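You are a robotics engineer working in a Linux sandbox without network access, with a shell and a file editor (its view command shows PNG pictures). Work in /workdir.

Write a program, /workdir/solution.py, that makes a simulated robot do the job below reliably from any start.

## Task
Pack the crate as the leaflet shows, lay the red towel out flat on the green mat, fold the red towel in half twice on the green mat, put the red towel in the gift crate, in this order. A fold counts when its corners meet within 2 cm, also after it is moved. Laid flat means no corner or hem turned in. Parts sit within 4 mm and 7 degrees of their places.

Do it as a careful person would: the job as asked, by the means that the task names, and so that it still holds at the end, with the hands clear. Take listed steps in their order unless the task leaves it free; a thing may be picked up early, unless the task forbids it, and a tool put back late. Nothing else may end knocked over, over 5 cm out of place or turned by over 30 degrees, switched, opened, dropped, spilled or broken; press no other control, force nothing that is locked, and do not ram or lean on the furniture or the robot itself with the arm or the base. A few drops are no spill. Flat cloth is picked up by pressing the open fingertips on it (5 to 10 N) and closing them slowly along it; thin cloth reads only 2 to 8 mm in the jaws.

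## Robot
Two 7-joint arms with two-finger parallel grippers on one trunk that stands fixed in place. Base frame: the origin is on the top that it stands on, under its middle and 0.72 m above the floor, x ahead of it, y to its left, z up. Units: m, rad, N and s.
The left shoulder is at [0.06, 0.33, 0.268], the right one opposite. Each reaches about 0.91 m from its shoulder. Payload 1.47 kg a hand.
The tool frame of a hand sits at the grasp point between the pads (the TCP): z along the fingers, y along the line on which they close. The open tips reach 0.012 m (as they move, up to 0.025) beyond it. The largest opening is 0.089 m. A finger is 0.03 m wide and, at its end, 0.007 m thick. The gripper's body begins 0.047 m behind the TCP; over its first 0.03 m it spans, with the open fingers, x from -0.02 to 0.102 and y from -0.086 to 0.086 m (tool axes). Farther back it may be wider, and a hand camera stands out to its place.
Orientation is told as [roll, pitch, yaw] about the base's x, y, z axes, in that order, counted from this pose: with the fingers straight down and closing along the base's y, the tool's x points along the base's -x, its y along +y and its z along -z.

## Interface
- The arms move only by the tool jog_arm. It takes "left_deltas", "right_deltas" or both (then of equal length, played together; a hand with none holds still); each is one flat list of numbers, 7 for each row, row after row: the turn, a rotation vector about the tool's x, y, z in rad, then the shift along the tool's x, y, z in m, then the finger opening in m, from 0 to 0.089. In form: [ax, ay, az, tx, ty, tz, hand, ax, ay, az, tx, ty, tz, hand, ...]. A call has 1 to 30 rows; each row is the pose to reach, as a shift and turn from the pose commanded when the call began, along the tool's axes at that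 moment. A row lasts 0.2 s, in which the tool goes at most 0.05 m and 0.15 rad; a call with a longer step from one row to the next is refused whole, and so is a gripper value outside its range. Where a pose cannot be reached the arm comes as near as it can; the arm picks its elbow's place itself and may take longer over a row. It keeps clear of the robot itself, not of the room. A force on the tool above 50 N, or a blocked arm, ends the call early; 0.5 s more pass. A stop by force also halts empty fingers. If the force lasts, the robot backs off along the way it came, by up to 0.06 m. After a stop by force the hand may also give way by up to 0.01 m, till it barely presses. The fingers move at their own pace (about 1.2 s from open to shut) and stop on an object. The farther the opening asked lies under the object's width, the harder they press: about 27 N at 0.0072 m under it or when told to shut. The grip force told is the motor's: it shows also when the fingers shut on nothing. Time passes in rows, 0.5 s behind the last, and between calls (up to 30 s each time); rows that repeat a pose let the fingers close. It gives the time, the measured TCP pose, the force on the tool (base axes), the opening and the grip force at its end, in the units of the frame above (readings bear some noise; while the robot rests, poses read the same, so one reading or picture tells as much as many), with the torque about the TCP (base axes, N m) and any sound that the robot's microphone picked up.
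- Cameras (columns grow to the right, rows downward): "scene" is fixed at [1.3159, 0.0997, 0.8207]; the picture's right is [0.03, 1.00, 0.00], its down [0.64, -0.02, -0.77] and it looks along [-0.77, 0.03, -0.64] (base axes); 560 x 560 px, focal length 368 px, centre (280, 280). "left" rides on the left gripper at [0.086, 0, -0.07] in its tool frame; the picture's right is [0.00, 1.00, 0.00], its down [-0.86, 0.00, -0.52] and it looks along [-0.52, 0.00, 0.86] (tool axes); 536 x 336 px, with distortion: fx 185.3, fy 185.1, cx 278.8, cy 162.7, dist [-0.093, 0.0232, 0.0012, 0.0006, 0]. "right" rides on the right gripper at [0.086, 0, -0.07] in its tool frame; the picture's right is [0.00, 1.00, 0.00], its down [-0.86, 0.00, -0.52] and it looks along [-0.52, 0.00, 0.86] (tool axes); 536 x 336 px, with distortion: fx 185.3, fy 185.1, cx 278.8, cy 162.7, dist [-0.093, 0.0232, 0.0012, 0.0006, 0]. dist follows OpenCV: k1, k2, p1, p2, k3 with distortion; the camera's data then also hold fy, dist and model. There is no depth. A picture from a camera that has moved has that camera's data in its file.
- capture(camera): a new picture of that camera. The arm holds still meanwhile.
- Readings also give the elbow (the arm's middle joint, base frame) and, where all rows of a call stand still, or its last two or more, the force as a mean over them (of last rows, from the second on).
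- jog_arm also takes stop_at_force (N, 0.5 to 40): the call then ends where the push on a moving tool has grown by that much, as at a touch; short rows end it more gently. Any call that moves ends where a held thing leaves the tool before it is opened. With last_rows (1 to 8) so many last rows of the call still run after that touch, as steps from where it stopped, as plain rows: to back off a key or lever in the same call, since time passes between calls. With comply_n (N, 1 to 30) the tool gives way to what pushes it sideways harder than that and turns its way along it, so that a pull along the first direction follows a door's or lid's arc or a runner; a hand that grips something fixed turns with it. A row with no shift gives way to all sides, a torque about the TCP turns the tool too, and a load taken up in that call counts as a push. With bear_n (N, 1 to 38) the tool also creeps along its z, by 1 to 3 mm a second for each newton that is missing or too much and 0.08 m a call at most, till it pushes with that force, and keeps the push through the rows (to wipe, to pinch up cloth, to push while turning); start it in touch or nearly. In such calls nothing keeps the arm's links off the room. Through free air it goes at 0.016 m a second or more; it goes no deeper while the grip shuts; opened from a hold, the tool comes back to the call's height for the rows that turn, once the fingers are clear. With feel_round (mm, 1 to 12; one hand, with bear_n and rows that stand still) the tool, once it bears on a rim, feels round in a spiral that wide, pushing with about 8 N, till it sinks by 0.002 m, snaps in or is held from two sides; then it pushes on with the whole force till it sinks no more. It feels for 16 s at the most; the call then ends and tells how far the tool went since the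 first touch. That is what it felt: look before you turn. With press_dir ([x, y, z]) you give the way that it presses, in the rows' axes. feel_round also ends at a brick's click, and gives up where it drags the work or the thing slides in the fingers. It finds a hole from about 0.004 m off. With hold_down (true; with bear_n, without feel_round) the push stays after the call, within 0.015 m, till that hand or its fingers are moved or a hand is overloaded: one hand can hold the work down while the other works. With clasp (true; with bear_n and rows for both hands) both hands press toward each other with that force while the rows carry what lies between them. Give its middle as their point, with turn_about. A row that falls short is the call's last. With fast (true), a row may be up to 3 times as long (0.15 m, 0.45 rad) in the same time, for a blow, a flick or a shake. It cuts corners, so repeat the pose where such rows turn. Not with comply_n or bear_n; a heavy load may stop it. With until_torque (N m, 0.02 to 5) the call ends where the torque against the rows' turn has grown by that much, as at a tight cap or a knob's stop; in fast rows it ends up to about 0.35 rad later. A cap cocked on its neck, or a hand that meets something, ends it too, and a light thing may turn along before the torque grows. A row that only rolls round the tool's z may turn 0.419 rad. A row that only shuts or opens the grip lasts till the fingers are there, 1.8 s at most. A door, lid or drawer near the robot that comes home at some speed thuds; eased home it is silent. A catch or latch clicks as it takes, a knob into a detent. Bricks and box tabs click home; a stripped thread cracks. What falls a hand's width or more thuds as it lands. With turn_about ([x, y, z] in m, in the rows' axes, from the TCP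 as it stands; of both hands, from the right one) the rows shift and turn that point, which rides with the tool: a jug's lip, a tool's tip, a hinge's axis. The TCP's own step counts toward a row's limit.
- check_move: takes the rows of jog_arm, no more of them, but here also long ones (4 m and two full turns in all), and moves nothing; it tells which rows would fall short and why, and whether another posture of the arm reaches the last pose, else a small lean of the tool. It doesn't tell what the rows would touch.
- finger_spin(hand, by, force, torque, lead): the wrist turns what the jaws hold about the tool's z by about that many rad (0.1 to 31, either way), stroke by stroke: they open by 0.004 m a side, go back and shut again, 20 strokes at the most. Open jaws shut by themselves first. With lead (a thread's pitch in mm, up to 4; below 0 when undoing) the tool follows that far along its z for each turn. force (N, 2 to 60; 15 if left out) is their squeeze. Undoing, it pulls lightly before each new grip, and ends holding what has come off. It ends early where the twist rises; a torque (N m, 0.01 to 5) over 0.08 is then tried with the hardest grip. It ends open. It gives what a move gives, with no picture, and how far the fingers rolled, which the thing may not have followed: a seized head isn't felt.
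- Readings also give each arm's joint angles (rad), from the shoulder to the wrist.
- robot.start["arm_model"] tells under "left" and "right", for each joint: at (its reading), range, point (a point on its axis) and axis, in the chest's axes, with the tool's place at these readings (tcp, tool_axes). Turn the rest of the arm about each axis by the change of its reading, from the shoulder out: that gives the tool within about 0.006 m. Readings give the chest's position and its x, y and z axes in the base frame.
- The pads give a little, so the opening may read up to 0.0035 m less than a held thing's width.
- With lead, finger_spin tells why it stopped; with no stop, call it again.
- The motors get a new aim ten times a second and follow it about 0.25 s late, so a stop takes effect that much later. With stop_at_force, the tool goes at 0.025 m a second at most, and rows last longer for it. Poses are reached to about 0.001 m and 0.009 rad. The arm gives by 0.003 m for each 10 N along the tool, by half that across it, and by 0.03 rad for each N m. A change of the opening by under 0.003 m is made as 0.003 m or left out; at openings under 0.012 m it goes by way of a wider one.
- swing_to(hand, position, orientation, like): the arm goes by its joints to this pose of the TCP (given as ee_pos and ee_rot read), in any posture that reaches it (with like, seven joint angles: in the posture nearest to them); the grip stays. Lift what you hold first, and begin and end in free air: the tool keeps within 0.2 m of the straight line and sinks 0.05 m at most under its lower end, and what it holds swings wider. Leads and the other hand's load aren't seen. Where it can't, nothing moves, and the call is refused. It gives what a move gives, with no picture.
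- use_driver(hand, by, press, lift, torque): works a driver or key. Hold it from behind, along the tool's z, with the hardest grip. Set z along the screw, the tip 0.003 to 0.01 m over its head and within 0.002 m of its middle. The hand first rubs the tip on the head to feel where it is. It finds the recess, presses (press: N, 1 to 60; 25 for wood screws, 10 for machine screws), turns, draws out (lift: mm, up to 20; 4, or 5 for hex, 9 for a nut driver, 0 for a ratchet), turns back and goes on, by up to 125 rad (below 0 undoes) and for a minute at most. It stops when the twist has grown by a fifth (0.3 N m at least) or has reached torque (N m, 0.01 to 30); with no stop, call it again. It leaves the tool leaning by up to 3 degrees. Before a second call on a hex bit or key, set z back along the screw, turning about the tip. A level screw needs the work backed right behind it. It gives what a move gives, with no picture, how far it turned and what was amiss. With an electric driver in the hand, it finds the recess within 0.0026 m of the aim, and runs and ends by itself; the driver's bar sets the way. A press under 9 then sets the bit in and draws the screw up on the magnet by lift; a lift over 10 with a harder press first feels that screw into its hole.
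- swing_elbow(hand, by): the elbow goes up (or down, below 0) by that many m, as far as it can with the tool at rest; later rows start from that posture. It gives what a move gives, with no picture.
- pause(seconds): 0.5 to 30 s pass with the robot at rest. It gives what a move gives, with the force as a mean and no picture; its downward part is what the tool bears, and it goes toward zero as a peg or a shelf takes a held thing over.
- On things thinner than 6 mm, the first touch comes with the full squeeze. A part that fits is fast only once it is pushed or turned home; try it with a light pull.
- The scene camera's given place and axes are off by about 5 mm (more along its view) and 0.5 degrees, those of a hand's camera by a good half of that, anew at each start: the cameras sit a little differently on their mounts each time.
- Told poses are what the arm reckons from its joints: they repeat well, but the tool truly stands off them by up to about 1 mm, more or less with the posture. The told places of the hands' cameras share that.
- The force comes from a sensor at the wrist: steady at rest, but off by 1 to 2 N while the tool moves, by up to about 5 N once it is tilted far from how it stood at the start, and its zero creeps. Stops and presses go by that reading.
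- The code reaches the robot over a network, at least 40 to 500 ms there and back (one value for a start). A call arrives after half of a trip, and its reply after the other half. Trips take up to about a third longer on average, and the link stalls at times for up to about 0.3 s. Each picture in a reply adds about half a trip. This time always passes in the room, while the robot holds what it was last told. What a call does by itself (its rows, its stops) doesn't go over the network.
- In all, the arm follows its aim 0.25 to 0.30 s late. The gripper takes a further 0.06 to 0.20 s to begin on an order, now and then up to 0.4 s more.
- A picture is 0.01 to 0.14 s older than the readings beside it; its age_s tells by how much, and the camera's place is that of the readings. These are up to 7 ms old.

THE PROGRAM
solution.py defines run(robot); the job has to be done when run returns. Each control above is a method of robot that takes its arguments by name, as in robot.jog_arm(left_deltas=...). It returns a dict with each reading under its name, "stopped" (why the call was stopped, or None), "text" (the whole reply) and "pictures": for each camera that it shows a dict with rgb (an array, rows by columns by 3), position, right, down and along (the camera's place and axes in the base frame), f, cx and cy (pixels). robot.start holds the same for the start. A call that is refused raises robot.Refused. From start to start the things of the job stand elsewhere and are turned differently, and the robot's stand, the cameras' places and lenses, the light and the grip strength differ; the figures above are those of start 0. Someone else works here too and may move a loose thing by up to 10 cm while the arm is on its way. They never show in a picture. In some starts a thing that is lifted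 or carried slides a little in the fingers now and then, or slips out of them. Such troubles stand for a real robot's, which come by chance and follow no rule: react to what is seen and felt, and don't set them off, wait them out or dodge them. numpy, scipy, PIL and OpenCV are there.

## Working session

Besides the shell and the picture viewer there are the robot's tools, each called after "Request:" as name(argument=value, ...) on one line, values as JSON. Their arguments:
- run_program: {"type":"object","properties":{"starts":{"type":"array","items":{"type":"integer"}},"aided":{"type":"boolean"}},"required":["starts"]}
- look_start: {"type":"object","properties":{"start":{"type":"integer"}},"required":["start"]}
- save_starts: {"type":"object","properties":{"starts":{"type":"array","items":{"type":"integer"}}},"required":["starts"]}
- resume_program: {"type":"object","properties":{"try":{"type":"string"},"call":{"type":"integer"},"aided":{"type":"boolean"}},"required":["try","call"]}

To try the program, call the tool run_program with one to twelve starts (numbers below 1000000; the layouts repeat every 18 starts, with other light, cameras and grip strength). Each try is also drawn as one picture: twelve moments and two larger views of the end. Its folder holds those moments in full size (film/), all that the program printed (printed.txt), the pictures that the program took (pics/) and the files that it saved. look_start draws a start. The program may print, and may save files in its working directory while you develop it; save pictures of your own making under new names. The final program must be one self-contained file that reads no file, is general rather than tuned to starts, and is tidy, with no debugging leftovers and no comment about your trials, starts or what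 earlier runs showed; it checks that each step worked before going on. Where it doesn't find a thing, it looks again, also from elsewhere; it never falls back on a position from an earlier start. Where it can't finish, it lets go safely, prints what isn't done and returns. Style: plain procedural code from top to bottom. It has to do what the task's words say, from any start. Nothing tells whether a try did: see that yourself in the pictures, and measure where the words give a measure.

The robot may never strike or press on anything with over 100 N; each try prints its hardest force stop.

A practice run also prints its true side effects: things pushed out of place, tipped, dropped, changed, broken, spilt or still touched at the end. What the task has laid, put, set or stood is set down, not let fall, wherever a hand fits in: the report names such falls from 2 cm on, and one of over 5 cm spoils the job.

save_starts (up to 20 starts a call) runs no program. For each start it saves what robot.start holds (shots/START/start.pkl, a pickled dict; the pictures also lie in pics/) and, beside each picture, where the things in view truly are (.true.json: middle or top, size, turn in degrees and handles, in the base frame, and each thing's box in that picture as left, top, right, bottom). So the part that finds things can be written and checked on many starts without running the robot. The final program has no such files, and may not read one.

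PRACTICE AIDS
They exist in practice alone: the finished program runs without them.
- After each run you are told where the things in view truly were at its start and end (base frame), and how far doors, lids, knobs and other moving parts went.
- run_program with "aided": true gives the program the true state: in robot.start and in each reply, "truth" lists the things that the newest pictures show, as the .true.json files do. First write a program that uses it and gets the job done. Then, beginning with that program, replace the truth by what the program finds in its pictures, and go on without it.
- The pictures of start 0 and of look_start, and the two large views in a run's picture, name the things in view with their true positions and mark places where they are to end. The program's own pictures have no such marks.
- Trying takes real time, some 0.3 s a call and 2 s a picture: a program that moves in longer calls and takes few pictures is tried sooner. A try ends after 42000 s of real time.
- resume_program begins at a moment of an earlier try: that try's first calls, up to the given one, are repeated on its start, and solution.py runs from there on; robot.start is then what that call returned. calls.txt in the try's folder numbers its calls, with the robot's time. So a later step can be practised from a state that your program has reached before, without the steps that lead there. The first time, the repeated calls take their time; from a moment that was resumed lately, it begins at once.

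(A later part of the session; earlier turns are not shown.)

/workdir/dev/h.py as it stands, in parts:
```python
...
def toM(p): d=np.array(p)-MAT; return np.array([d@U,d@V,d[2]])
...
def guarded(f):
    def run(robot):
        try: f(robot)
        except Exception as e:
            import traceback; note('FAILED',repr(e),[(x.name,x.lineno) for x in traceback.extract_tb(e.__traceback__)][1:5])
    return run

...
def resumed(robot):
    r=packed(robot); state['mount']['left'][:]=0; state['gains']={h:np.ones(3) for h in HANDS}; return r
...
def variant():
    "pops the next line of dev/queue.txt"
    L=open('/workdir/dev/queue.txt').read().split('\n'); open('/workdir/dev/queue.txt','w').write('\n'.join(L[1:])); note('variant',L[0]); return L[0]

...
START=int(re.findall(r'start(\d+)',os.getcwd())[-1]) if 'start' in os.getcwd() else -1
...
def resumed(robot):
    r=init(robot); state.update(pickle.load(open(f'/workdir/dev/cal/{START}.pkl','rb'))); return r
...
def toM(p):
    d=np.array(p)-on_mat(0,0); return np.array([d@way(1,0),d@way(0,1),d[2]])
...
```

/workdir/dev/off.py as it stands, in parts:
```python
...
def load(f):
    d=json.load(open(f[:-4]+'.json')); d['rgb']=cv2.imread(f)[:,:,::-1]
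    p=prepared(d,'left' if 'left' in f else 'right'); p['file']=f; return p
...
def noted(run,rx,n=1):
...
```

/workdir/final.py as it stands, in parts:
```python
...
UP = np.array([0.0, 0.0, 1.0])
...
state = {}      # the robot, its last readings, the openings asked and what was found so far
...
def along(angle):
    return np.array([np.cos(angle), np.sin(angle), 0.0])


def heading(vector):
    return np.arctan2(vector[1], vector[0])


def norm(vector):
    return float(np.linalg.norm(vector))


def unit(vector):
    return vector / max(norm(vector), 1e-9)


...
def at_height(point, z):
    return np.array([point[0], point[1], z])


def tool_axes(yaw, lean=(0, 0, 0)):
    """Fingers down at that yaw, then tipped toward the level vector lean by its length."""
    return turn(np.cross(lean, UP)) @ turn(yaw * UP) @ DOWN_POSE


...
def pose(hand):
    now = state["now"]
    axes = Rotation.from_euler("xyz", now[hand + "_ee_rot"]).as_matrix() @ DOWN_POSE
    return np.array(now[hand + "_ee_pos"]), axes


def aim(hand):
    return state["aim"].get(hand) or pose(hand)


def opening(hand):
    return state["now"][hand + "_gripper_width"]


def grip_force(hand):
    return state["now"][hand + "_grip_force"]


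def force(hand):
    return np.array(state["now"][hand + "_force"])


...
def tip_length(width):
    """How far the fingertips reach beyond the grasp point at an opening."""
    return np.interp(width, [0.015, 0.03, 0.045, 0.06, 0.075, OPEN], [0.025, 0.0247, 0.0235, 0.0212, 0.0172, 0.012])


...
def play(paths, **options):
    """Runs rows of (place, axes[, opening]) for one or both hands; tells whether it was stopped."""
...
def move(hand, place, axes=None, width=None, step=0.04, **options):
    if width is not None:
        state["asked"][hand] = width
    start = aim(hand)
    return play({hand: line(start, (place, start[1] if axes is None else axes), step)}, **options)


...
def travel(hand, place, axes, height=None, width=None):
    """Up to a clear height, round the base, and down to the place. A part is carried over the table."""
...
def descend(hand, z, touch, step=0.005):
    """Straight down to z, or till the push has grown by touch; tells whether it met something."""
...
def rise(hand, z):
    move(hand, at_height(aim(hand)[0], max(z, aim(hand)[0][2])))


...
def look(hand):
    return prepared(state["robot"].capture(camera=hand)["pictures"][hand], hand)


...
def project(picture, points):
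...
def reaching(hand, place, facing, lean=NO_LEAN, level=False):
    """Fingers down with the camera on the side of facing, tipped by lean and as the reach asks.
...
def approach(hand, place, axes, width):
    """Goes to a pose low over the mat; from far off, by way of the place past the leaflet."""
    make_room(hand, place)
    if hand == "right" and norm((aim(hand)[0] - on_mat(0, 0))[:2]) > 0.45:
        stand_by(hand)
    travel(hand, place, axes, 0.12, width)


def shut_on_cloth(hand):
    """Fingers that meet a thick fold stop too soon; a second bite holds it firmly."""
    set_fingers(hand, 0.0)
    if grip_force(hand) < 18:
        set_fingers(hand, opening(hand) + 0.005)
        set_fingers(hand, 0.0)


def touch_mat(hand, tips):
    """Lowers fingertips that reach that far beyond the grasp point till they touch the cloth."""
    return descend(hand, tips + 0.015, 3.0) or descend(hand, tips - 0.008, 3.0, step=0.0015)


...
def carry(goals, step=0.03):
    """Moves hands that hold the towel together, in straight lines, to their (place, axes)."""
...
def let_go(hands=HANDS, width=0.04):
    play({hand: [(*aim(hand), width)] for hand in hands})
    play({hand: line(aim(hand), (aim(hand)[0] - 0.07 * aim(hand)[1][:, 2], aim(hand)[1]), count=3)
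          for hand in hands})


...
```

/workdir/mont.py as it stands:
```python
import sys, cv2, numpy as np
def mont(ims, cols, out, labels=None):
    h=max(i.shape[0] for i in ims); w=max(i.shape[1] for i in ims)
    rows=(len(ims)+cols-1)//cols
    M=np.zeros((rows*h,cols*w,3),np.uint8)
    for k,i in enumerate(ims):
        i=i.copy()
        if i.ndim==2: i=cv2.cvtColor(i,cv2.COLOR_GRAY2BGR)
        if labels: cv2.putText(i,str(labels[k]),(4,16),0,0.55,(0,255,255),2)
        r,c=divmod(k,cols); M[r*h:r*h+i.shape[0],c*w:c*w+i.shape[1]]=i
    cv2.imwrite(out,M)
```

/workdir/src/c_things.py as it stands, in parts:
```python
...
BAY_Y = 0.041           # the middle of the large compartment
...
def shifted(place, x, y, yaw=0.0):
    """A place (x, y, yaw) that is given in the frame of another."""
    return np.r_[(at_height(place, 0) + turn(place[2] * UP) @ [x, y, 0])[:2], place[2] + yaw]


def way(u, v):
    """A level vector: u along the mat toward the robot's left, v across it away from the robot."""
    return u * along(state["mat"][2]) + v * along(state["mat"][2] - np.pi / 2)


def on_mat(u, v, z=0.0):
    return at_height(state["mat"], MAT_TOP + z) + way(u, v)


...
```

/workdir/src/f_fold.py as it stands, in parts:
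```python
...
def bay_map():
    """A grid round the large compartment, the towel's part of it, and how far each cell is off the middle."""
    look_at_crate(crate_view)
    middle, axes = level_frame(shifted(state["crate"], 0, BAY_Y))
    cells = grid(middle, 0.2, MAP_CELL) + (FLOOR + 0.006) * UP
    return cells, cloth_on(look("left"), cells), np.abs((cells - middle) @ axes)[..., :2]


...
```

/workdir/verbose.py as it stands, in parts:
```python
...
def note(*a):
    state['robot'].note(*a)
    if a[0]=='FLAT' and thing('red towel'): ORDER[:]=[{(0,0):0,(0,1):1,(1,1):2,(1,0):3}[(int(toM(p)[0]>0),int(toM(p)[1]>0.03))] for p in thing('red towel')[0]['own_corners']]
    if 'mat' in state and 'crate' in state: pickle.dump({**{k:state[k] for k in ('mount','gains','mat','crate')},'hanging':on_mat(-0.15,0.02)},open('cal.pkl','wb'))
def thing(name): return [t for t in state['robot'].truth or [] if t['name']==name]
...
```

View /workdir/viz/a.png

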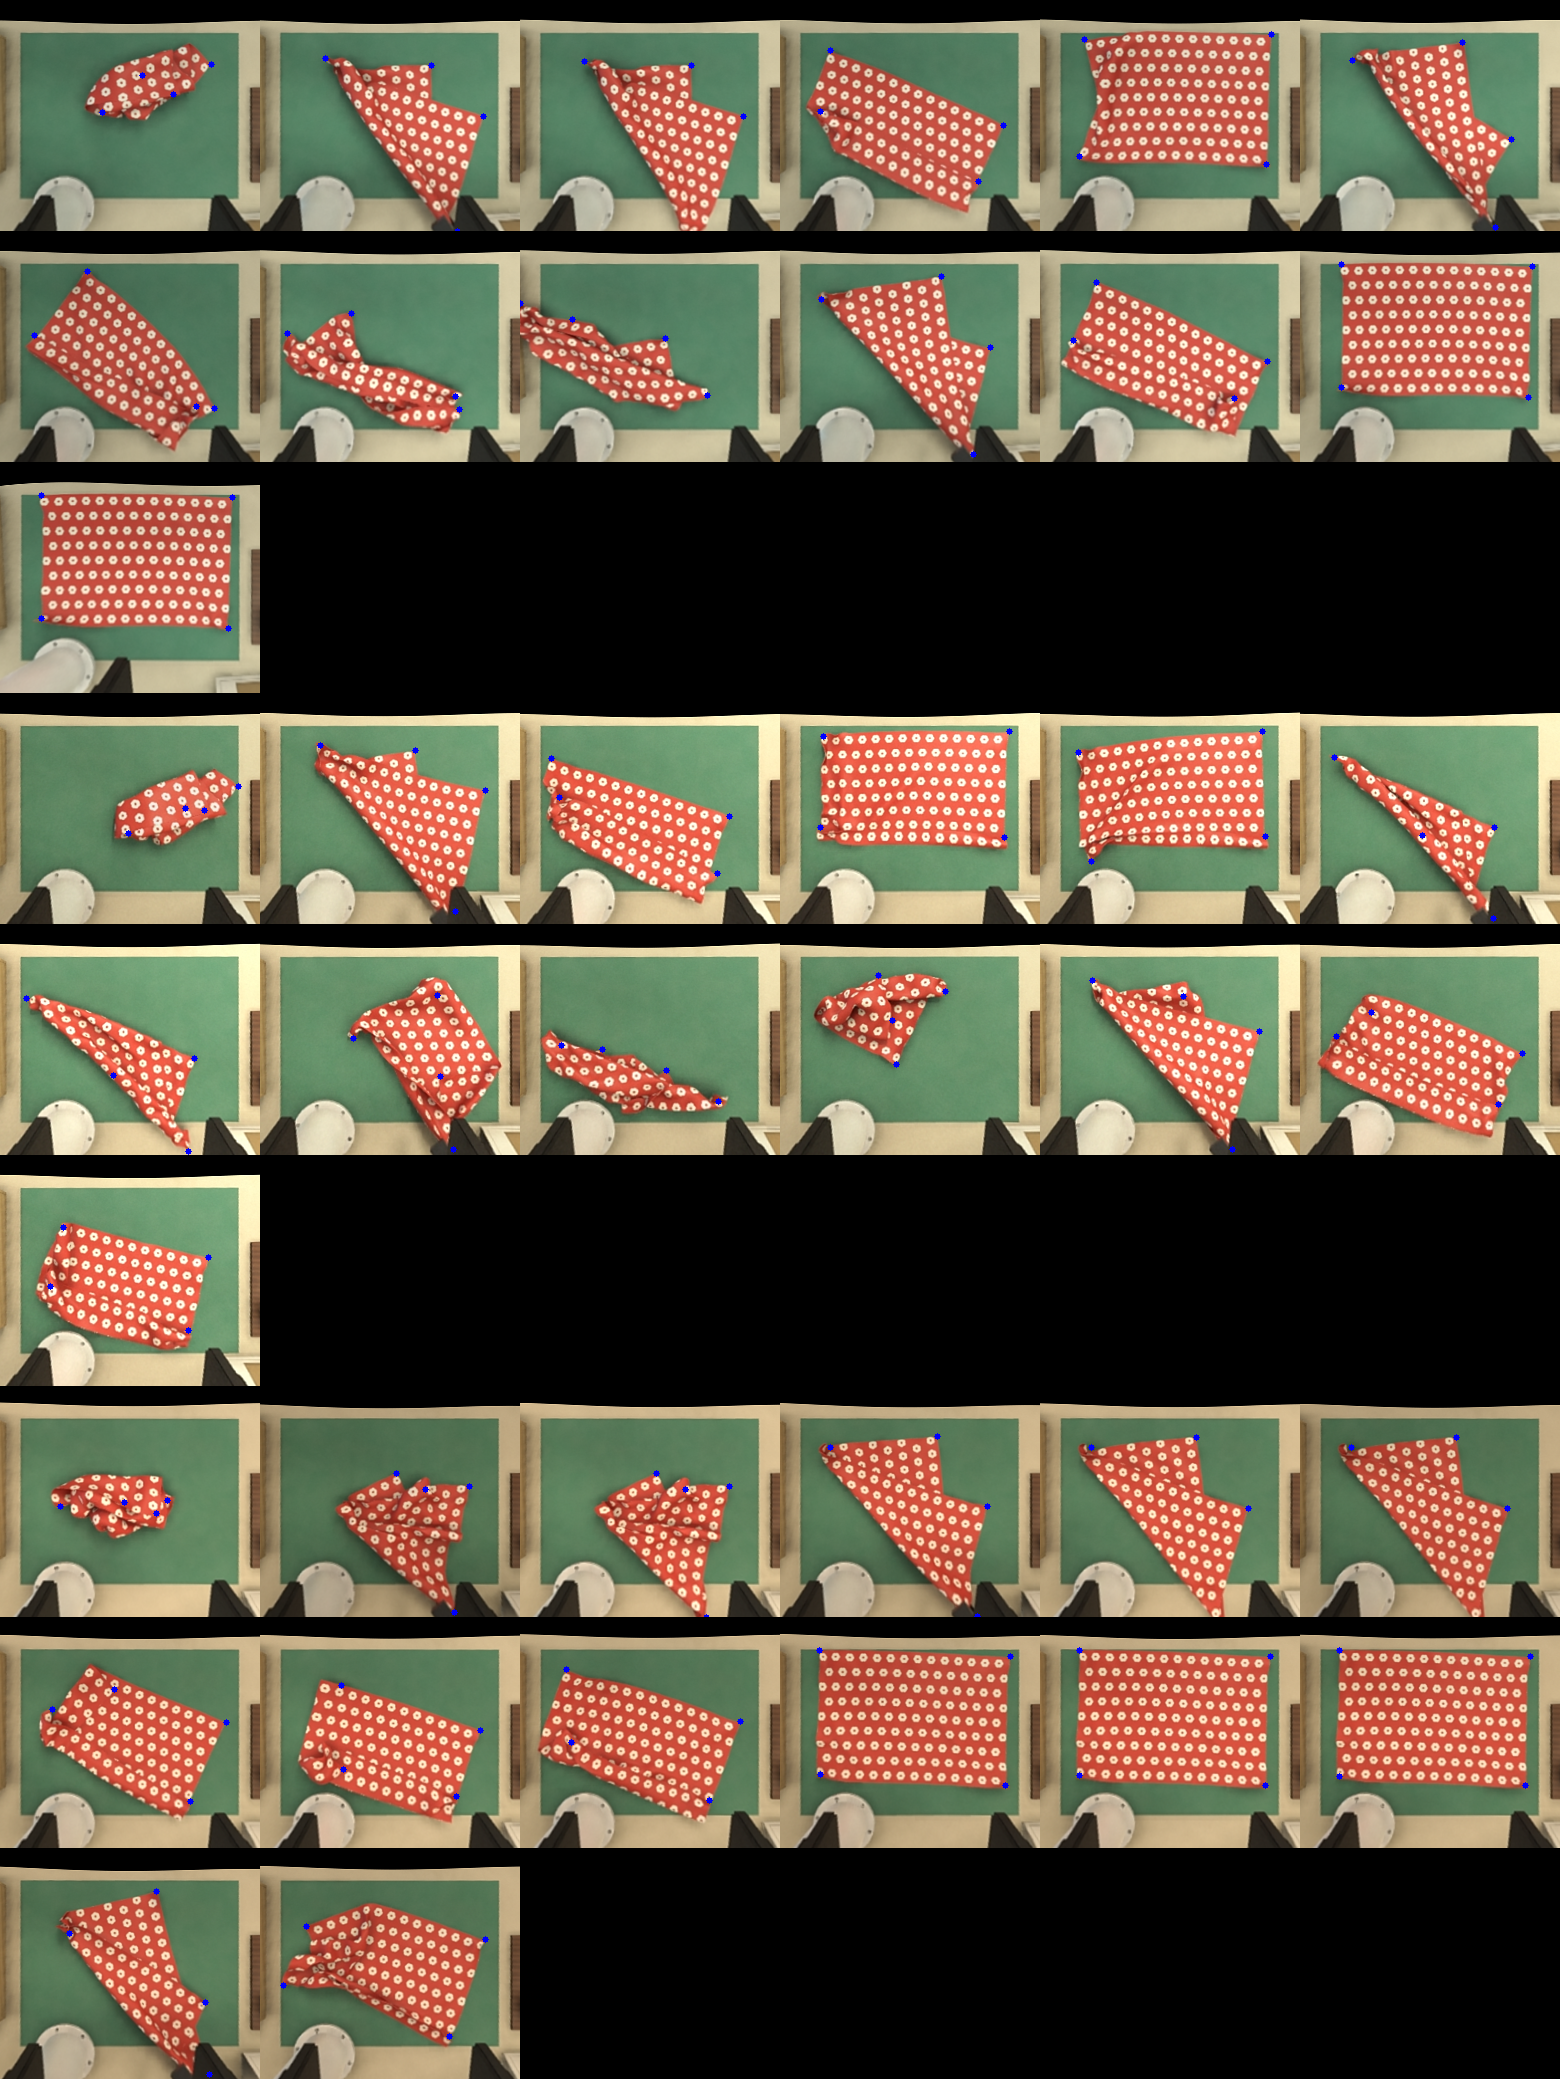

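```bash
cd /workdir/dev; cat > t7.py <<'EOF'
from off import *
rows=[]
for run in sys.argv[1:]:
    N=noted(run,r'^# (FLAT|FOLD)',3)
    def top(f,c,hu,hv,z,n=330):
        p=load(f); u=np.linspace(hu,-hu,int(n*hu/hv)); v=np.linspace(hv,-hv,n)
        P=on_mat(*c,z)+u[None,:,None]*way(1,0)+v[:,None,None]*way(0,1); uv=project(p,P).astype(np.float32)
        return cv2.remap(cv2.imread(f),uv[...,0],uv[...,1],cv2.INTER_CUBIC)
    rows.append(np.hstack([top(f,(-0.01,0.035),0.22,0.165,0.002) for f in N[0][2]]+[top(N[1][2][-1],(-0.16,0.02),0.08,0.09,0.005)]))
cv2.imwrite('/workdir/viz/a.png',np.vstack(rows))
EOF
python t7.py 133_start1014 133_start1018 133_start1020 133_start1017; cd ..; grep -n -m1 -B5 -A1 "hardest at 57" runs/133_start1011/log.txt | cut -c1-420
```

```text
594-430 jog_a t=1007.2 (10) l n=7 p=[0.2303, 0.6041, 0.1695] r=[0.002, 0.002, 2.878] F=[-0.7, -0.5, 0.2] T=[0.02, -0.1, -0.02] w=0.0037 g=27.7 q=[-0.57, -0.47, -0.43, 2.63, -0.23, 0.96, -1.09]  
595-430 jog_a t=1007.2 (10) r n=7 p=[0.393, 0.2224, 0.1693] r=[0.04, 0.019, -1.002] F=[0.1, 0.3, -0.4] T=[0.02, 0.03, -0.02] w=0.0017 g=28.0 q=[0.73, 0.66, 0.42, 1.35, -0.28, 1.14, -0.96]  
596-431 jog_a t=1009.4 (8) l n=6 p=[0.1296, 0.5609, 0.1599] r=[0.002, 0.002, 2.878] F=[-0.1, -0.4, 0.1] T=[0.0, -0.02, -0.03] w=0.0037 g=27.6 q=[-0.79, -0.87, -0.48, 2.87, -0.4, 1.12, -1.2]  
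597-431 jog_a t=1009.4 (8) r n=6 p=[0.292, 0.18, 0.1592] r=[0.002, 0.002, -1.002] F=[-0.4, 0.5, -0.7] T=[-0.01, -0.04, -0.02] w=0.0017 g=28.5 q=[0.72, 0.4, 0.49, 1.77, -0.22, 1.02, -0.85]  
598-432 swing t=1010.9 (6) l n=0 p=[0.1301, 0.561, 0.1598] r=[0.002, 0.002, 2.878] F=[-0.3, -0.5, 0.3] T=[0.01, -0.05, -0.03] w=0.0037 g=27.8 q=[-1.08, -0.79, -0.2, 2.88, -0.16, 1.05, -1.41] {'by': 0.3} ['left hand out of reach, approached as far as the arm can: row 1']
599:433 jog_a t=1014.1 (16) l n=11 p=[0.1315, 0.5728, 0.0664] r=[-0.024, -0.026, 2.878] F=[-1.2, -2.7, 5.7] T=[-0.05, 0.03, -0.01] w=0.0041 g=27.5 q=[-1.1, -0.46, -0.22, 3.01, -0.23, 0.58, -1.37]  ['stops so far: 1, the hardest at 57 N', 'stopped in row 11 (left hand): the force on the tool passed its limit at 57 N (the readings are from after the stop); the commanded pose is now the measured one']
600-433 jog_a t=1014.1 (16) r n=11 p=[0.2919, 0.1805, 0.0432] r=[0.0, 0.002, -1.002] F=[-0.5, 0.3, -1.2] T=[0.1, -0.01, -0.04] w=0.0017 g=28.1 q=[0.76, 0.59, 0.42, 1.85, -0.34, 0.77, -0.78]  ['stops so far: 1, the hardest at 57 N', 'stopped in row 11 (left hand): the force on the tool passed its limit at 57 N (the readings are from after the stop); the commanded pose is now the measured one']
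```

View /workdir/viz/a.png

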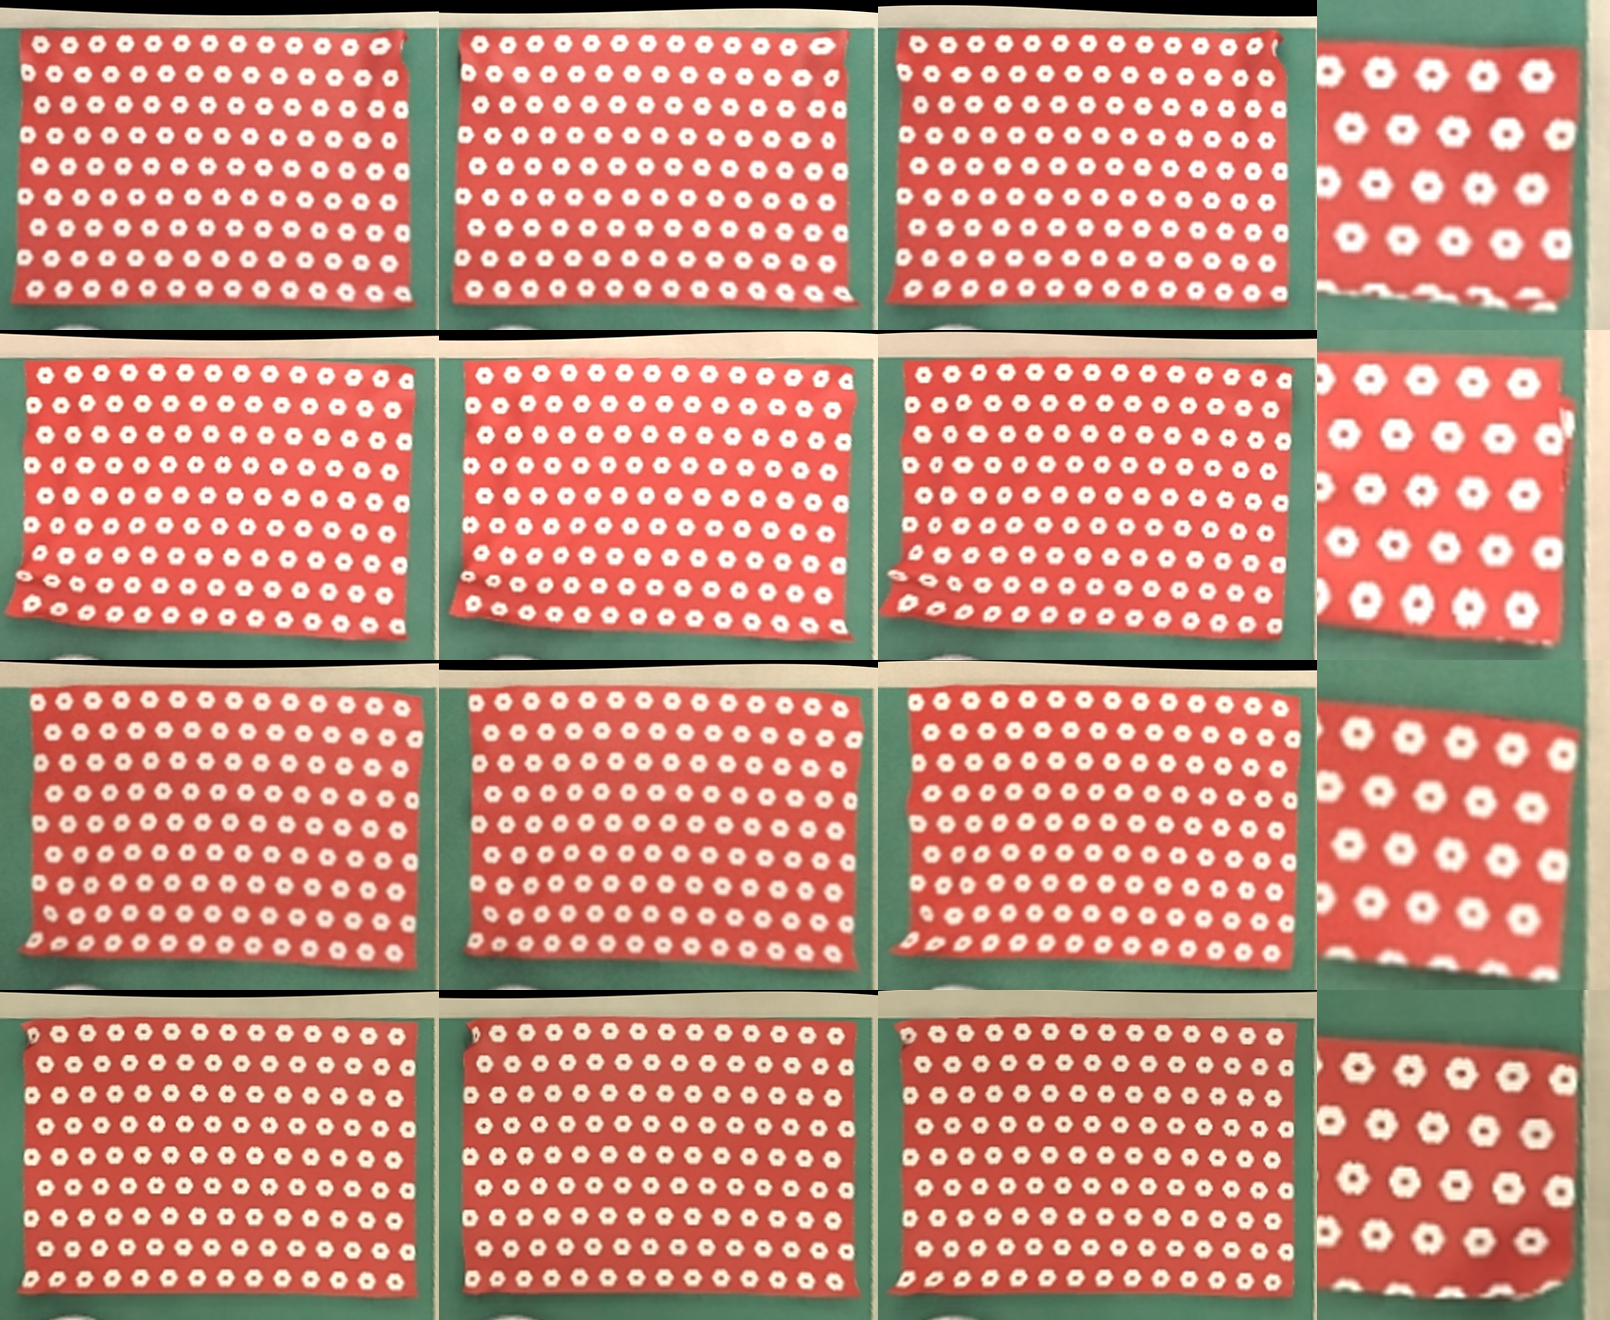

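```bash
cd /workdir; grep -n -B4 -A12 "^# edge" runs/133_start1020/log.txt | cut -c1-175; sed -n 372,384p runs/133_start1020/calls.txt | cut -c1-100; cp runs/133_start1020/cal.pkl dev/cal/1020.pkl; grep -B5 "^# gathered left" runs/133_start1020/log.txt | grep bear_n | cut -c1-150
```

```text
489-# map ('(-223,71,10) (-217,76,1) (-218,73,4) (-222,66,5)', 0.26, 0.022)
490-# FOLD (-120,15,0) [0.0008 0.0022] 0.994 [0.0069 0.0033 0.0042 0.0062] ('(-217,76,1) (-1,-3,4) (-5,-9,5) (-6,-5,10)', 12, 0.022)
491-367 jog_a t=847.2 (2) l n=5 p=[0.2995, 0.3526, 0.1218] r=[0.0, 0.103, -2.448] F=[0.1, 0.7, 0.3] T=[-0.1, 0.03, 0.01] w=0.0887 g=0.1 q=[-0.07, -0.8, 0.03, 3.03, -0.05, 0.83
492-368 capture {'camera': 'left'}
493:# edge (-21,24,0) (-24,23,0) 0.013 0.042
494-369 jog_a t=849.3 (1) l n=3 p=[0.332, 0.3597, 0.0694] r=[0.0, 0.005, -2.451] F=[0.2, 0.6, 0.3] T=[-0.1, 0.02, 0.01] w=0.042 g=0.0 q=[-0.08, -0.36, -0.03, 2.93, -0.03, 0.57
495-370 jog_a t=851.6 (3) l n=7 p=[0.3322, 0.3591, 0.0393] r=[0.0, 0.007, -2.45] F=[0.2, 0.2, 0.3] T=[-0.03, 0.03, 0.01] w=0.042 g=0.0 q=[-0.08, -0.23, -0.03, 2.95, -0.03, 0.4
496-371 jog_a t=854.2 (9) l n=16 p=[0.3322, 0.3594, 0.0305] r=[0.002, 0.007, -2.45] F=[-0.1, 0.5, 1.9] T=[-0.08, 0.03, 0.0] w=0.042 g=0.1 q=[-0.08, -0.19, -0.03, 2.95, -0.02, 
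497-372 jog_a t=857.6 (20) l n=10 p=[0.3408, 0.3487, 0.0312] r=[0.002, 0.001, -2.447] F=[-1.5, 4.0, 6.2] T=[-0.03, 0.03, 0.02] w=0.0139 g=6.8 q=[-0.05, -0.17, -0.01, 2.92, -0.
498-373 jog_a t=858.7 (6) l n=1 p=[0.3405, 0.3473, 0.0352] r=[0.002, 0.0, -2.451] F=[-0.1, 0.9, 0.4] T=[-0.1, 0.01, 0.01] w=0.0136 g=5.6 q=[-0.05, -0.18, -0.01, 2.92, -0.0, 0.
499-374 jog_a t=860.2 (7) l n=1 p=[0.3406, 0.3475, 0.0353] r=[0.002, 0.0, -2.451] F=[-0.1, 1.0, 0.4] T=[-0.11, 0.02, 0.0] w=0.0121 g=23.8 q=[-0.05, -0.18, -0.01, 2.92, -0.0, 0
500-375 jog_a t=861.3 (5) l n=1 p=[0.3402, 0.3477, 0.0453] r=[0.002, 0.0, -2.451] F=[0.2, 0.5, 0.5] T=[-0.08, 0.03, 0.01] w=0.0116 g=23.6 q=[-0.05, -0.23, -0.01, 2.92, -0.0, 0
501-# gathered left (-37,22,0) 0.0116 23.6
502-376 capture {'camera': 'left'}
503-# SEE clamped ('(-217,76,1) (-1,-3,4) (-5,-9,5) (-5,-5,11)', 12, 0.042) 0.0116
504-377 jog_a t=864.3 (11) l n=8 p=[0.2716, 0.4769, 0.0595] r=[0.091, 0.0, -2.353] F=[0.1, 0.0, 0.1] T=[-0.03, -0.01, -0.01] w=0.0121 g=23.1 q=[-0.36, -0.42, -0.37, 3.0, -0.11
505-378 capture {'camera': 'left'}
372 857.6 s jog_arm
373 858.7 s jog_arm
374 860.2 s jog_arm
375 861.3 s jog_arm
376 861.6 s capture
377 864.3 s jog_arm
378 864.7 s capture
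379 867.1 s jog_arm
380 868.7 s swing_elbow
381 869.0 s capture
382 871.9 s jog_arm
383 872.3 s capture
384 874.2 s jog_arm
372 jog_a t=857.6 (20) l n=10 p=[0.3408, 0.3487, 0.0312] r=[0.002, 0.001, -2.447] F=[-1.5, 4.0, 6.2] T=[-0.03, 0.03, 0.02] w=0.0139 g=6.8 q=[-0.05, -0
```

```bash
cd /workdir; cat > solution.py <<'EOF'
import sys; sys.path.insert(0,'/workdir')
from dev.h import *
exec(open('/workdir/dev/trial.py').read())
EOF
cat > dev/trial.py <<'EOF'
ORD={1020:[1,2,3,0]}.get(START,[0,1,2,3])
def rel():
    t=thing('red towel'); c=np.array([toM(p) for p in t[0]['own_corners']])[ORD]*1e3
    return ' '.join('(%d,%d,%d)'%tuple(p) for p in np.round(np.r_[c[:1],c[1:]-c[0]*[1,1,0]])), round(max(norm(a-b) for a in c for b in c)), t[0]['top_z']
def see(tag):
    look("left"); note("SEE", tag, rel(), opening("left"), grip_force("left"))
def true(k): return np.array(thing('red towel')[0]['own_corners'][ORD[k]])
def clamp(b, tilts=(0,0), ridge=0.013, lift=0.0065, press=6.5, fixed=False):
    out=unit(way(1,0.085)); far=np.cross(out,UP); pin=on_mat(-0.024,0.023)-b*out; span=b+0.008
    def row(width,tilt,z):
        axes=tool_axes(heading(-far),-tilt*out); c=axes[:,1]*np.sign(axes[:,1]@out)
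        return at_height(pin,z)+width/2*c-tip_length(width)*axes[:,2],axes,width
    approach("left",*row(span,tilts[0],0.045)); touch_mat("left",0.025)
    z=0.045+aim("left")[0][2]-row(span,tilts[0],0.045)[0][2]
    ws=[span,span,*np.linspace(span,ridge,6),ridge]; ts=[tilts[0]]*2+list(np.linspace(*tilts,6))+[tilts[1]]
    low=lambda w,t:max((w+0.007)*np.sin(t)-0.003,0)
    play({"left":[row(w,t,z+low(w,t)-low(span,tilts[0])) for w,t in zip(ws,ts)]},bear_n=press,press_dir=list(-aim("left")[1][2]))
    see("ridge")
    rise("left",aim("left")[0][2]+lift); shut_on_cloth("left"); rise("left",aim("left")[0][2]+0.01); see("clamped")
    if opening("left")>0.001:
        carry({"left":(at_height(aim("left")[0]+0.05*out,0.06),tool_axes(heading(-far),-0.1*out))},0.015); see("drawn")
def over(path):
    for x,z,lean,step in path:
        place, yaw = at_height(shifted(state["crate"], x, BAY_Y), z), state["crate"][2]
        carry({"left": (place, reaching("left", place, along(yaw + np.pi / 2), lean * along(yaw)))}, step); see(x)
    let_go(["left"],0.036); see("free")
OLD=((0.295, 0.06, 0.1, 0.02), (0.185, 0.095, 0.25, 0.02), (0.065, 0.095, 0.25, 0.015), (-0.025, 0.08, 0.25, 0.012), (-0.072, 0.06, 0.1, 0.01), (-0.085, 0.046, 0.0, 0.008))
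def drag(at,by,touch=1.0,up=0.0):
    axes=tool_axes(heading(way(0,-1))); travel("left",at_height(at,0.06),axes,0.1,0.0)
    descend("left",0.028,touch,step=0.001); note("touch",pose("left")[0],force("left"))
    if up: move("left",aim("left")[0]+up*UP)
    move("left",aim("left")[0]+at_height(by,0),step=0.003); note("dragged",force("left")); rise("left",0.1); see("drag")
def run(robot):
    r=resumed(robot); state['asked']['left']=opening('left') if opening('left')>0.015 else 0.0
    guarded(lambda robot: exec(variant(),globals()))(robot)
EOF
cat > dev/queue.txt <<'EOF'
clamp(0.034); over(OLD); bay_map()
clamp(0.023)
clamp(0.018)
clamp(0.023,(0.35,0.35))
clamp(0.028,(0.35,0.35))
clamp(0.028)
EOF
```

```text
(no output)
```

Request:
resume_program(try="133_start1020", call=368, aided=true)

```text
start 1020: the program ran to its end; ended at 890 s after 31 calls; force stops 0; side effects: none; picture: runs/134_start1020/film.png
truly, at the start (base frame, m): long divider middle [0.544, 0.057, 0.031], turned -135.0 degrees; short divider middle [0.47, 0.067, 0.031], turned -135.0 degrees; short divider middle [0.428, 0.11, 0.031], turned -135.0 degrees; greeting board middle [0.527, 0.166, 0.049], turned 135.0 degrees; tea tin middle [0.547, -0.038, 0.035], turned 168.0 degrees; candle tin middle [0.695, 0.024, 0.031], turned 128.0 degrees; cocoa tin middle [0.612, 0.247, 0.033], turned -96.0 degrees; red towel middle [0.29, 0.319, 0.024], its own corners [[0.32, 0.336, 0.004], [0.21, 0.337, 0.004], [0.337, 0.259, 0.027], [0.419, 0.233, 0.004]], 23% lying open; green mat top [0.29, 0.368, 0.003], turned 135.0 degrees; gift crate top [0.064, 0.686, 0.005], turned 135.0 degrees; gift crate leaflet middle [0.379, -0.135, 0.133], turned 139.0 degrees
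truly, at the end (base frame, m): long divider middle [-0.004, 0.617, 0.03], turned -45.0 degrees; short divider middle [-0.001, 0.566, 0.03], turned -135.0 degrees; short divider middle [-0.056, 0.621, 0.03], turned -135.0 degrees; greeting board middle [-0.066, 0.556, 0.065], turned -45.0 degrees; tea tin middle [0.023, 0.534, 0.04], turned -18.0 degrees; candle tin middle [-0.032, 0.589, 0.036], turned -72.0 degrees; cocoa tin middle [-0.088, 0.646, 0.038], turned 52.0 degrees; red towel middle [0.06, 0.685, 0.009], its own corners [[0.169, 0.682, 0.01], [0.17, 0.651, 0.006], [0.167, 0.648, 0.01], [0.164, 0.641, 0.01]], 28% lying open; green mat top [0.29, 0.368, 0.003], turned 135.0 degrees; gift crate top [0.064, 0.686, 0.005], turned 135.0 degrees; gift crate middle [0.032, 0.654, 0.021], turned 135.0 degrees; gift crate leaflet middle [0.379, -0.135, 0.133], turned 139.0 degrees; oblong stamp middle [-0.346, 0.431, 0.016], turned 25.0 degrees
```

```bash
cd /workdir; grep -h "^#" runs/134*/log.txt | cut -c1-200; tail -3 runs/134*/calls.txt
```

```text
# variant clamp(0.034); over(OLD); bay_map()
# SEE ridge ('(-217,76,1) (-1,-3,4) (-5,-9,5) (-5,-5,11)', 12, 0.033) 0.0139 5.7
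# SEE clamped ('(-217,76,1) (-1,-3,4) (-5,-9,5) (-5,-5,11)', 12, 0.043) 0.0112 27.6
# SEE drawn ('(-185,75,1) (1,-3,5) (-2,-9,5) (15,8,11)', 25, 0.056) 0.0112 27.7
# SEE 0.295 ('(-100,92,1) (1,-3,5) (-1,-10,5) (19,22,6)', 38, 0.053) 0.0104 27.7
# SEE 0.185 ('(27,111,1) (0,-3,5) (-4,-9,5) (21,20,6)', 38, 0.089) 0.0104 27.8
# SEE 0.065 ('(143,114,1) (1,-4,5) (-3,-10,5) (22,20,5)', 39, 0.09) 0.0104 28.1
# SEE -0.025 ('(266,116,32) (2,-5,34) (1,-13,42) (6,19,23)', 37, 0.074) 0.0104 27.7
# SEE -0.072 ('(273,115,3) (1,-4,7) (-3,-11,7) (24,21,7)', 42, 0.054) 0.0104 28.2
# SEE -0.085 ('(284,114,3) (0,-4,7) (-3,-11,7) (23,21,7)', 41, 0.04) 0.0104 27.5
# SEE free ('(284,114,3) (0,-4,7) (-3,-11,7) (23,21,7)', 41, 0.024) 0.0355 0.2
# crate [  35.4596  657.3571 5495.6793] 0.91
397 889.2 s swing_elbow
398 889.6 s capture
399 890.1 s capture
```

Request:
resume_program(try="133_start1020", call=368, aided=true)

```text
start 1020: the program ran to its end; ended at 872 s after 13 calls; force stops 0; side effects: gc towel is still touched; picture: runs/135_start1020/film.png
truly, at the start (base frame, m): long divider middle [0.544, 0.057, 0.031], turned -135.0 degrees; short divider middle [0.47, 0.067, 0.031], turned -135.0 degrees; short divider middle [0.428, 0.11, 0.031], turned -135.0 degrees; greeting board middle [0.527, 0.166, 0.049], turned 135.0 degrees; tea tin middle [0.547, -0.038, 0.035], turned 168.0 degrees; candle tin middle [0.695, 0.024, 0.031], turned 128.0 degrees; cocoa tin middle [0.612, 0.247, 0.033], turned -96.0 degrees; red towel middle [0.29, 0.319, 0.024], its own corners [[0.32, 0.336, 0.004], [0.21, 0.337, 0.004], [0.337, 0.259, 0.027], [0.419, 0.233, 0.004]], 23% lying open; green mat top [0.29, 0.368, 0.003], turned 135.0 degrees; gift crate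 top [0.064, 0.686, 0.005], turned 135.0 degrees; gift crate leaflet middle [0.379, -0.135, 0.133], turned 139.0 degrees
truly, at the end (base frame, m): long divider middle [-0.004, 0.617, 0.03], turned -45.0 degrees; short divider middle [-0.001, 0.566, 0.03], turned -135.0 degrees; short divider middle [-0.056, 0.621, 0.03], turned -135.0 degrees; greeting board middle [-0.067, 0.556, 0.065], turned -45.0 degrees; tea tin middle [0.023, 0.534, 0.04], turned -18.0 degrees; candle tin middle [-0.032, 0.589, 0.036], turned -72.0 degrees; cocoa tin middle [-0.088, 0.646, 0.038], turned 52.0 degrees; red towel middle [0.357, 0.33, 0.013], its own corners [[0.463, 0.297, 0.014], [0.464, 0.301, 0.004], [0.462, 0.299, 0.008], [0.46, 0.292, 0.008]], 24% lying open; green mat top [0.29, 0.368, 0.003], turned 135.0 degrees; gift crate top [0.064, 0.686, 0.005], turned 135.0 degrees; gift crate middle [0.032, 0.654, 0.021], turned 135.0 degrees; gift crate leaflet middle [0.379, -0.135, 0.133], turned 139.0 degrees
```

Request:
resume_program(try="133_start1020", call=368, aided=true)

```text
start 1020: the program ran to its end; ended at 865 s after 11 calls; force stops 0; side effects: gc towel is still touched; picture: runs/136_start1020/film.png
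truly, at the start (base frame, m): long divider middle [0.544, 0.057, 0.031], turned -135.0 degrees; short divider middle [0.47, 0.067, 0.031], turned -135.0 degrees; short divider middle [0.428, 0.11, 0.031], turned -135.0 degrees; greeting board middle [0.527, 0.166, 0.049], turned 135.0 degrees; tea tin middle [0.547, -0.038, 0.035], turned 168.0 degrees; candle tin middle [0.695, 0.024, 0.031], turned 128.0 degrees; cocoa tin middle [0.612, 0.247, 0.033], turned -96.0 degrees; red towel middle [0.29, 0.319, 0.024], its own corners [[0.32, 0.336, 0.004], [0.21, 0.337, 0.004], [0.337, 0.259, 0.027], [0.419, 0.233, 0.004]], 23% lying open; green mat top [0.29, 0.368, 0.003], turned 135.0 degrees; gift crate top [0.064, 0.686, 0.005], turned 135.0 degrees; gift crate leaflet middle [0.379, -0.135, 0.133], turned 139.0 degrees
truly, at the end (base frame, m): long divider middle [-0.004, 0.617, 0.03], turned -45.0 degrees; short divider middle [-0.001, 0.566, 0.03], turned -135.0 degrees; short divider middle [-0.056, 0.621, 0.03], turned -135.0 degrees; greeting board middle [-0.067, 0.556, 0.065], turned -45.0 degrees; tea tin middle [0.023, 0.534, 0.04], turned -18.0 degrees; candle tin middle [-0.032, 0.589, 0.036], turned -72.0 degrees; cocoa tin middle [-0.088, 0.646, 0.038], turned 52.0 degrees; red towel middle [0.356, 0.332, 0.012], its own corners [[0.463, 0.298, 0.013], [0.463, 0.305, 0.004], [0.461, 0.303, 0.007], [0.46, 0.296, 0.008]], 24% lying open; green mat top [0.29, 0.368, 0.003], turned 135.0 degrees; gift crate top [0.064, 0.686, 0.005], turned 135.0 degrees; gift crate middle [0.032, 0.654, 0.021], turned 135.0 degrees; gift crate leaflet middle [0.379, -0.135, 0.133], turned 139.0 degrees
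```

Request:
resume_program(try="133_start1020", call=368, aided=true)

```text
start 1020: the program ran to its end; ended at 879 s after 14 calls; force stops 0; side effects: gc towel is still touched; picture: runs/137_start1020/film.png
truly, at the start (base frame, m): long divider middle [0.544, 0.057, 0.031], turned -135.0 degrees; short divider middle [0.47, 0.067, 0.031], turned -135.0 degrees; short divider middle [0.428, 0.11, 0.031], turned -135.0 degrees; greeting board middle [0.527, 0.166, 0.049], turned 135.0 degrees; tea tin middle [0.547, -0.038, 0.035], turned 168.0 degrees; candle tin middle [0.695, 0.024, 0.031], turned 128.0 degrees; cocoa tin middle [0.612, 0.247, 0.033], turned -96.0 degrees; red towel middle [0.29, 0.319, 0.024], its own corners [[0.32, 0.336, 0.004], [0.21, 0.337, 0.004], [0.337, 0.259, 0.027], [0.419, 0.233, 0.004]], 23% lying open; green mat top [0.29, 0.368, 0.003], turned 135.0 degrees; gift crate top [0.064, 0.686, 0.005], turned 135.0 degrees; gift crate leaflet middle [0.379, -0.135, 0.133], turned 139.0 degrees
truly, at the end (base frame, m): long divider middle [-0.004, 0.617, 0.03], turned -45.0 degrees; short divider middle [-0.001, 0.566, 0.03], turned -135.0 degrees; short divider middle [-0.056, 0.621, 0.03], turned -135.0 degrees; greeting board middle [-0.067, 0.556, 0.065], turned -45.0 degrees; tea tin middle [0.023, 0.534, 0.04], turned -18.0 degrees; candle tin middle [-0.032, 0.589, 0.036], turned -72.0 degrees; cocoa tin middle [-0.088, 0.646, 0.038], turned 52.0 degrees; red towel middle [0.344, 0.344, 0.013], its own corners [[0.443, 0.315, 0.014], [0.453, 0.316, 0.004], [0.451, 0.313, 0.008], [0.442, 0.311, 0.008]], 23% lying open; green mat top [0.29, 0.368, 0.003], turned 135.0 degrees; gift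 crate top [0.064, 0.686, 0.005], turned 135.0 degrees; gift crate middle [0.032, 0.654, 0.021], turned 135.0 degrees; gift crate leaflet middle [0.379, -0.135, 0.133], turned 139.0 degrees
```

Request:
resume_program(try="133_start1020", call=368, aided=true)

```text
start 1020: the program ran to its end; ended at 865 s after 12 calls; force stops 0; side effects: gc towel is still touched; picture: runs/138_start1020/film.png
truly, at the start (base frame, m): long divider middle [0.544, 0.057, 0.031], turned -135.0 degrees; short divider middle [0.47, 0.067, 0.031], turned -135.0 degrees; short divider middle [0.428, 0.11, 0.031], turned -135.0 degrees; greeting board middle [0.527, 0.166, 0.049], turned 135.0 degrees; tea tin middle [0.547, -0.038, 0.035], turned 168.0 degrees; candle tin middle [0.695, 0.024, 0.031], turned 128.0 degrees; cocoa tin middle [0.612, 0.247, 0.033], turned -96.0 degrees; red towel middle [0.29, 0.319, 0.024], its own corners [[0.32, 0.336, 0.004], [0.21, 0.337, 0.004], [0.337, 0.259, 0.027], [0.419, 0.233, 0.004]], 23% lying open; green mat top [0.29, 0.368, 0.003], turned 135.0 degrees; gift crate top [0.064, 0.686, 0.005], turned 135.0 degrees; gift crate leaflet middle [0.379, -0.135, 0.133], turned 139.0 degrees
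truly, at the end (base frame, m): long divider middle [-0.004, 0.617, 0.03], turned -45.0 degrees; short divider middle [-0.001, 0.566, 0.03], turned -135.0 degrees; short divider middle [-0.056, 0.621, 0.03], turned -135.0 degrees; greeting board middle [-0.067, 0.556, 0.065], turned -45.0 degrees; tea tin middle [0.023, 0.534, 0.04], turned -18.0 degrees; candle tin middle [-0.032, 0.589, 0.036], turned -72.0 degrees; cocoa tin middle [-0.088, 0.646, 0.038], turned 52.0 degrees; red towel middle [0.35, 0.336, 0.013], its own corners [[0.453, 0.303, 0.014], [0.458, 0.306, 0.004], [0.455, 0.304, 0.008], [0.452, 0.299, 0.008]], 25% lying open; green mat top [0.29, 0.368, 0.003], turned 135.0 degrees; gift crate top [0.064, 0.686, 0.005], turned 135.0 degrees; gift crate middle [0.032, 0.654, 0.021], turned 135.0 degrees; gift crate leaflet middle [0.379, -0.135, 0.133], turned 139.0 degrees
```

```bash
cd /workdir; grep -h "^#" runs/13[5-8]*/log.txt | cut -c1-200; python - <<'EOF'
import cv2,glob,numpy as np
rows=[]
for r in sorted(glob.glob('/workdir/runs/13[4-8]*')):
    fs=sorted(glob.glob(r+'/pics/*left.png'))
    fs=[f for f in fs if not f.endswith('/000_left.png')][:3]
    ims=[cv2.resize(cv2.imread(f)[60:280,200:460],None,fx=1.5,fy=1.5,interpolation=cv2.INTER_CUBIC) for f in fs]; ims+=[ims[0]*0]*(3-len(ims)); rows.append(np.vstack(ims))
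cv2.imwrite('/workdir/viz/a.png',np.hstack(rows))
EOF
```

```text
# variant clamp(0.023)
# SEE ridge ('(-217,76,1) (-1,-3,5) (-5,-9,5) (-4,-4,11)', 11, 0.032) 0.0133 0.1
# SEE clamped ('(-217,76,1) (-1,-3,5) (-5,-9,5) (-3,-4,11)', 11, 0.039) 0.0044 18.6
# SEE drawn ('(-171,75,1) (0,-3,5) (-4,-9,5) (-2,-4,11)', 11, 0.051) 0.0044 18.2
# variant clamp(0.018)
# SEE ridge ('(-217,76,1) (-1,-3,4) (-5,-9,5) (-6,-4,10)', 11, 0.027) 0.0121 1.8
# SEE clamped ('(-217,76,1) (0,-3,4) (-4,-9,5) (-5,-5,10)', 11, 0.038) 0.0044 28.0
# SEE drawn ('(-168,78,1) (0,-3,4) (-4,-8,5) (-5,-5,10)', 11, 0.05) 0.0044 28.1
# variant clamp(0.023,(0.35,0.35))
# SEE ridge ('(-217,76,1) (-1,-3,5) (3,-10,5) (5,-6,11)', 13, 0.038) 0.0133 0.0
# SEE clamped ('(-216,75,1) (0,-3,5) (4,-11,5) (7,-7,11)', 14, 0.054) 0.0053 27.9
# SEE drawn ('(-153,78,1) (-1,-4,5) (4,-11,5) (6,-8,11)', 14, 0.061) 0.0048 27.8
# variant clamp(0.028,(0.35,0.35))
# SEE ridge ('(-217,76,1) (-1,-3,4) (-5,-9,5) (-4,-5,11)', 12, 0.024) 0.0148 9.1
# SEE clamped ('(-217,76,1) (-1,-3,5) (-5,-9,5) (-4,-5,11)', 12, 0.037) 0.0136 28.1
# SEE drawn ('(-164,75,1) (1,-4,5) (-1,-9,5) (1,-6,11)', 12, 0.047) 0.0136 27.8
```

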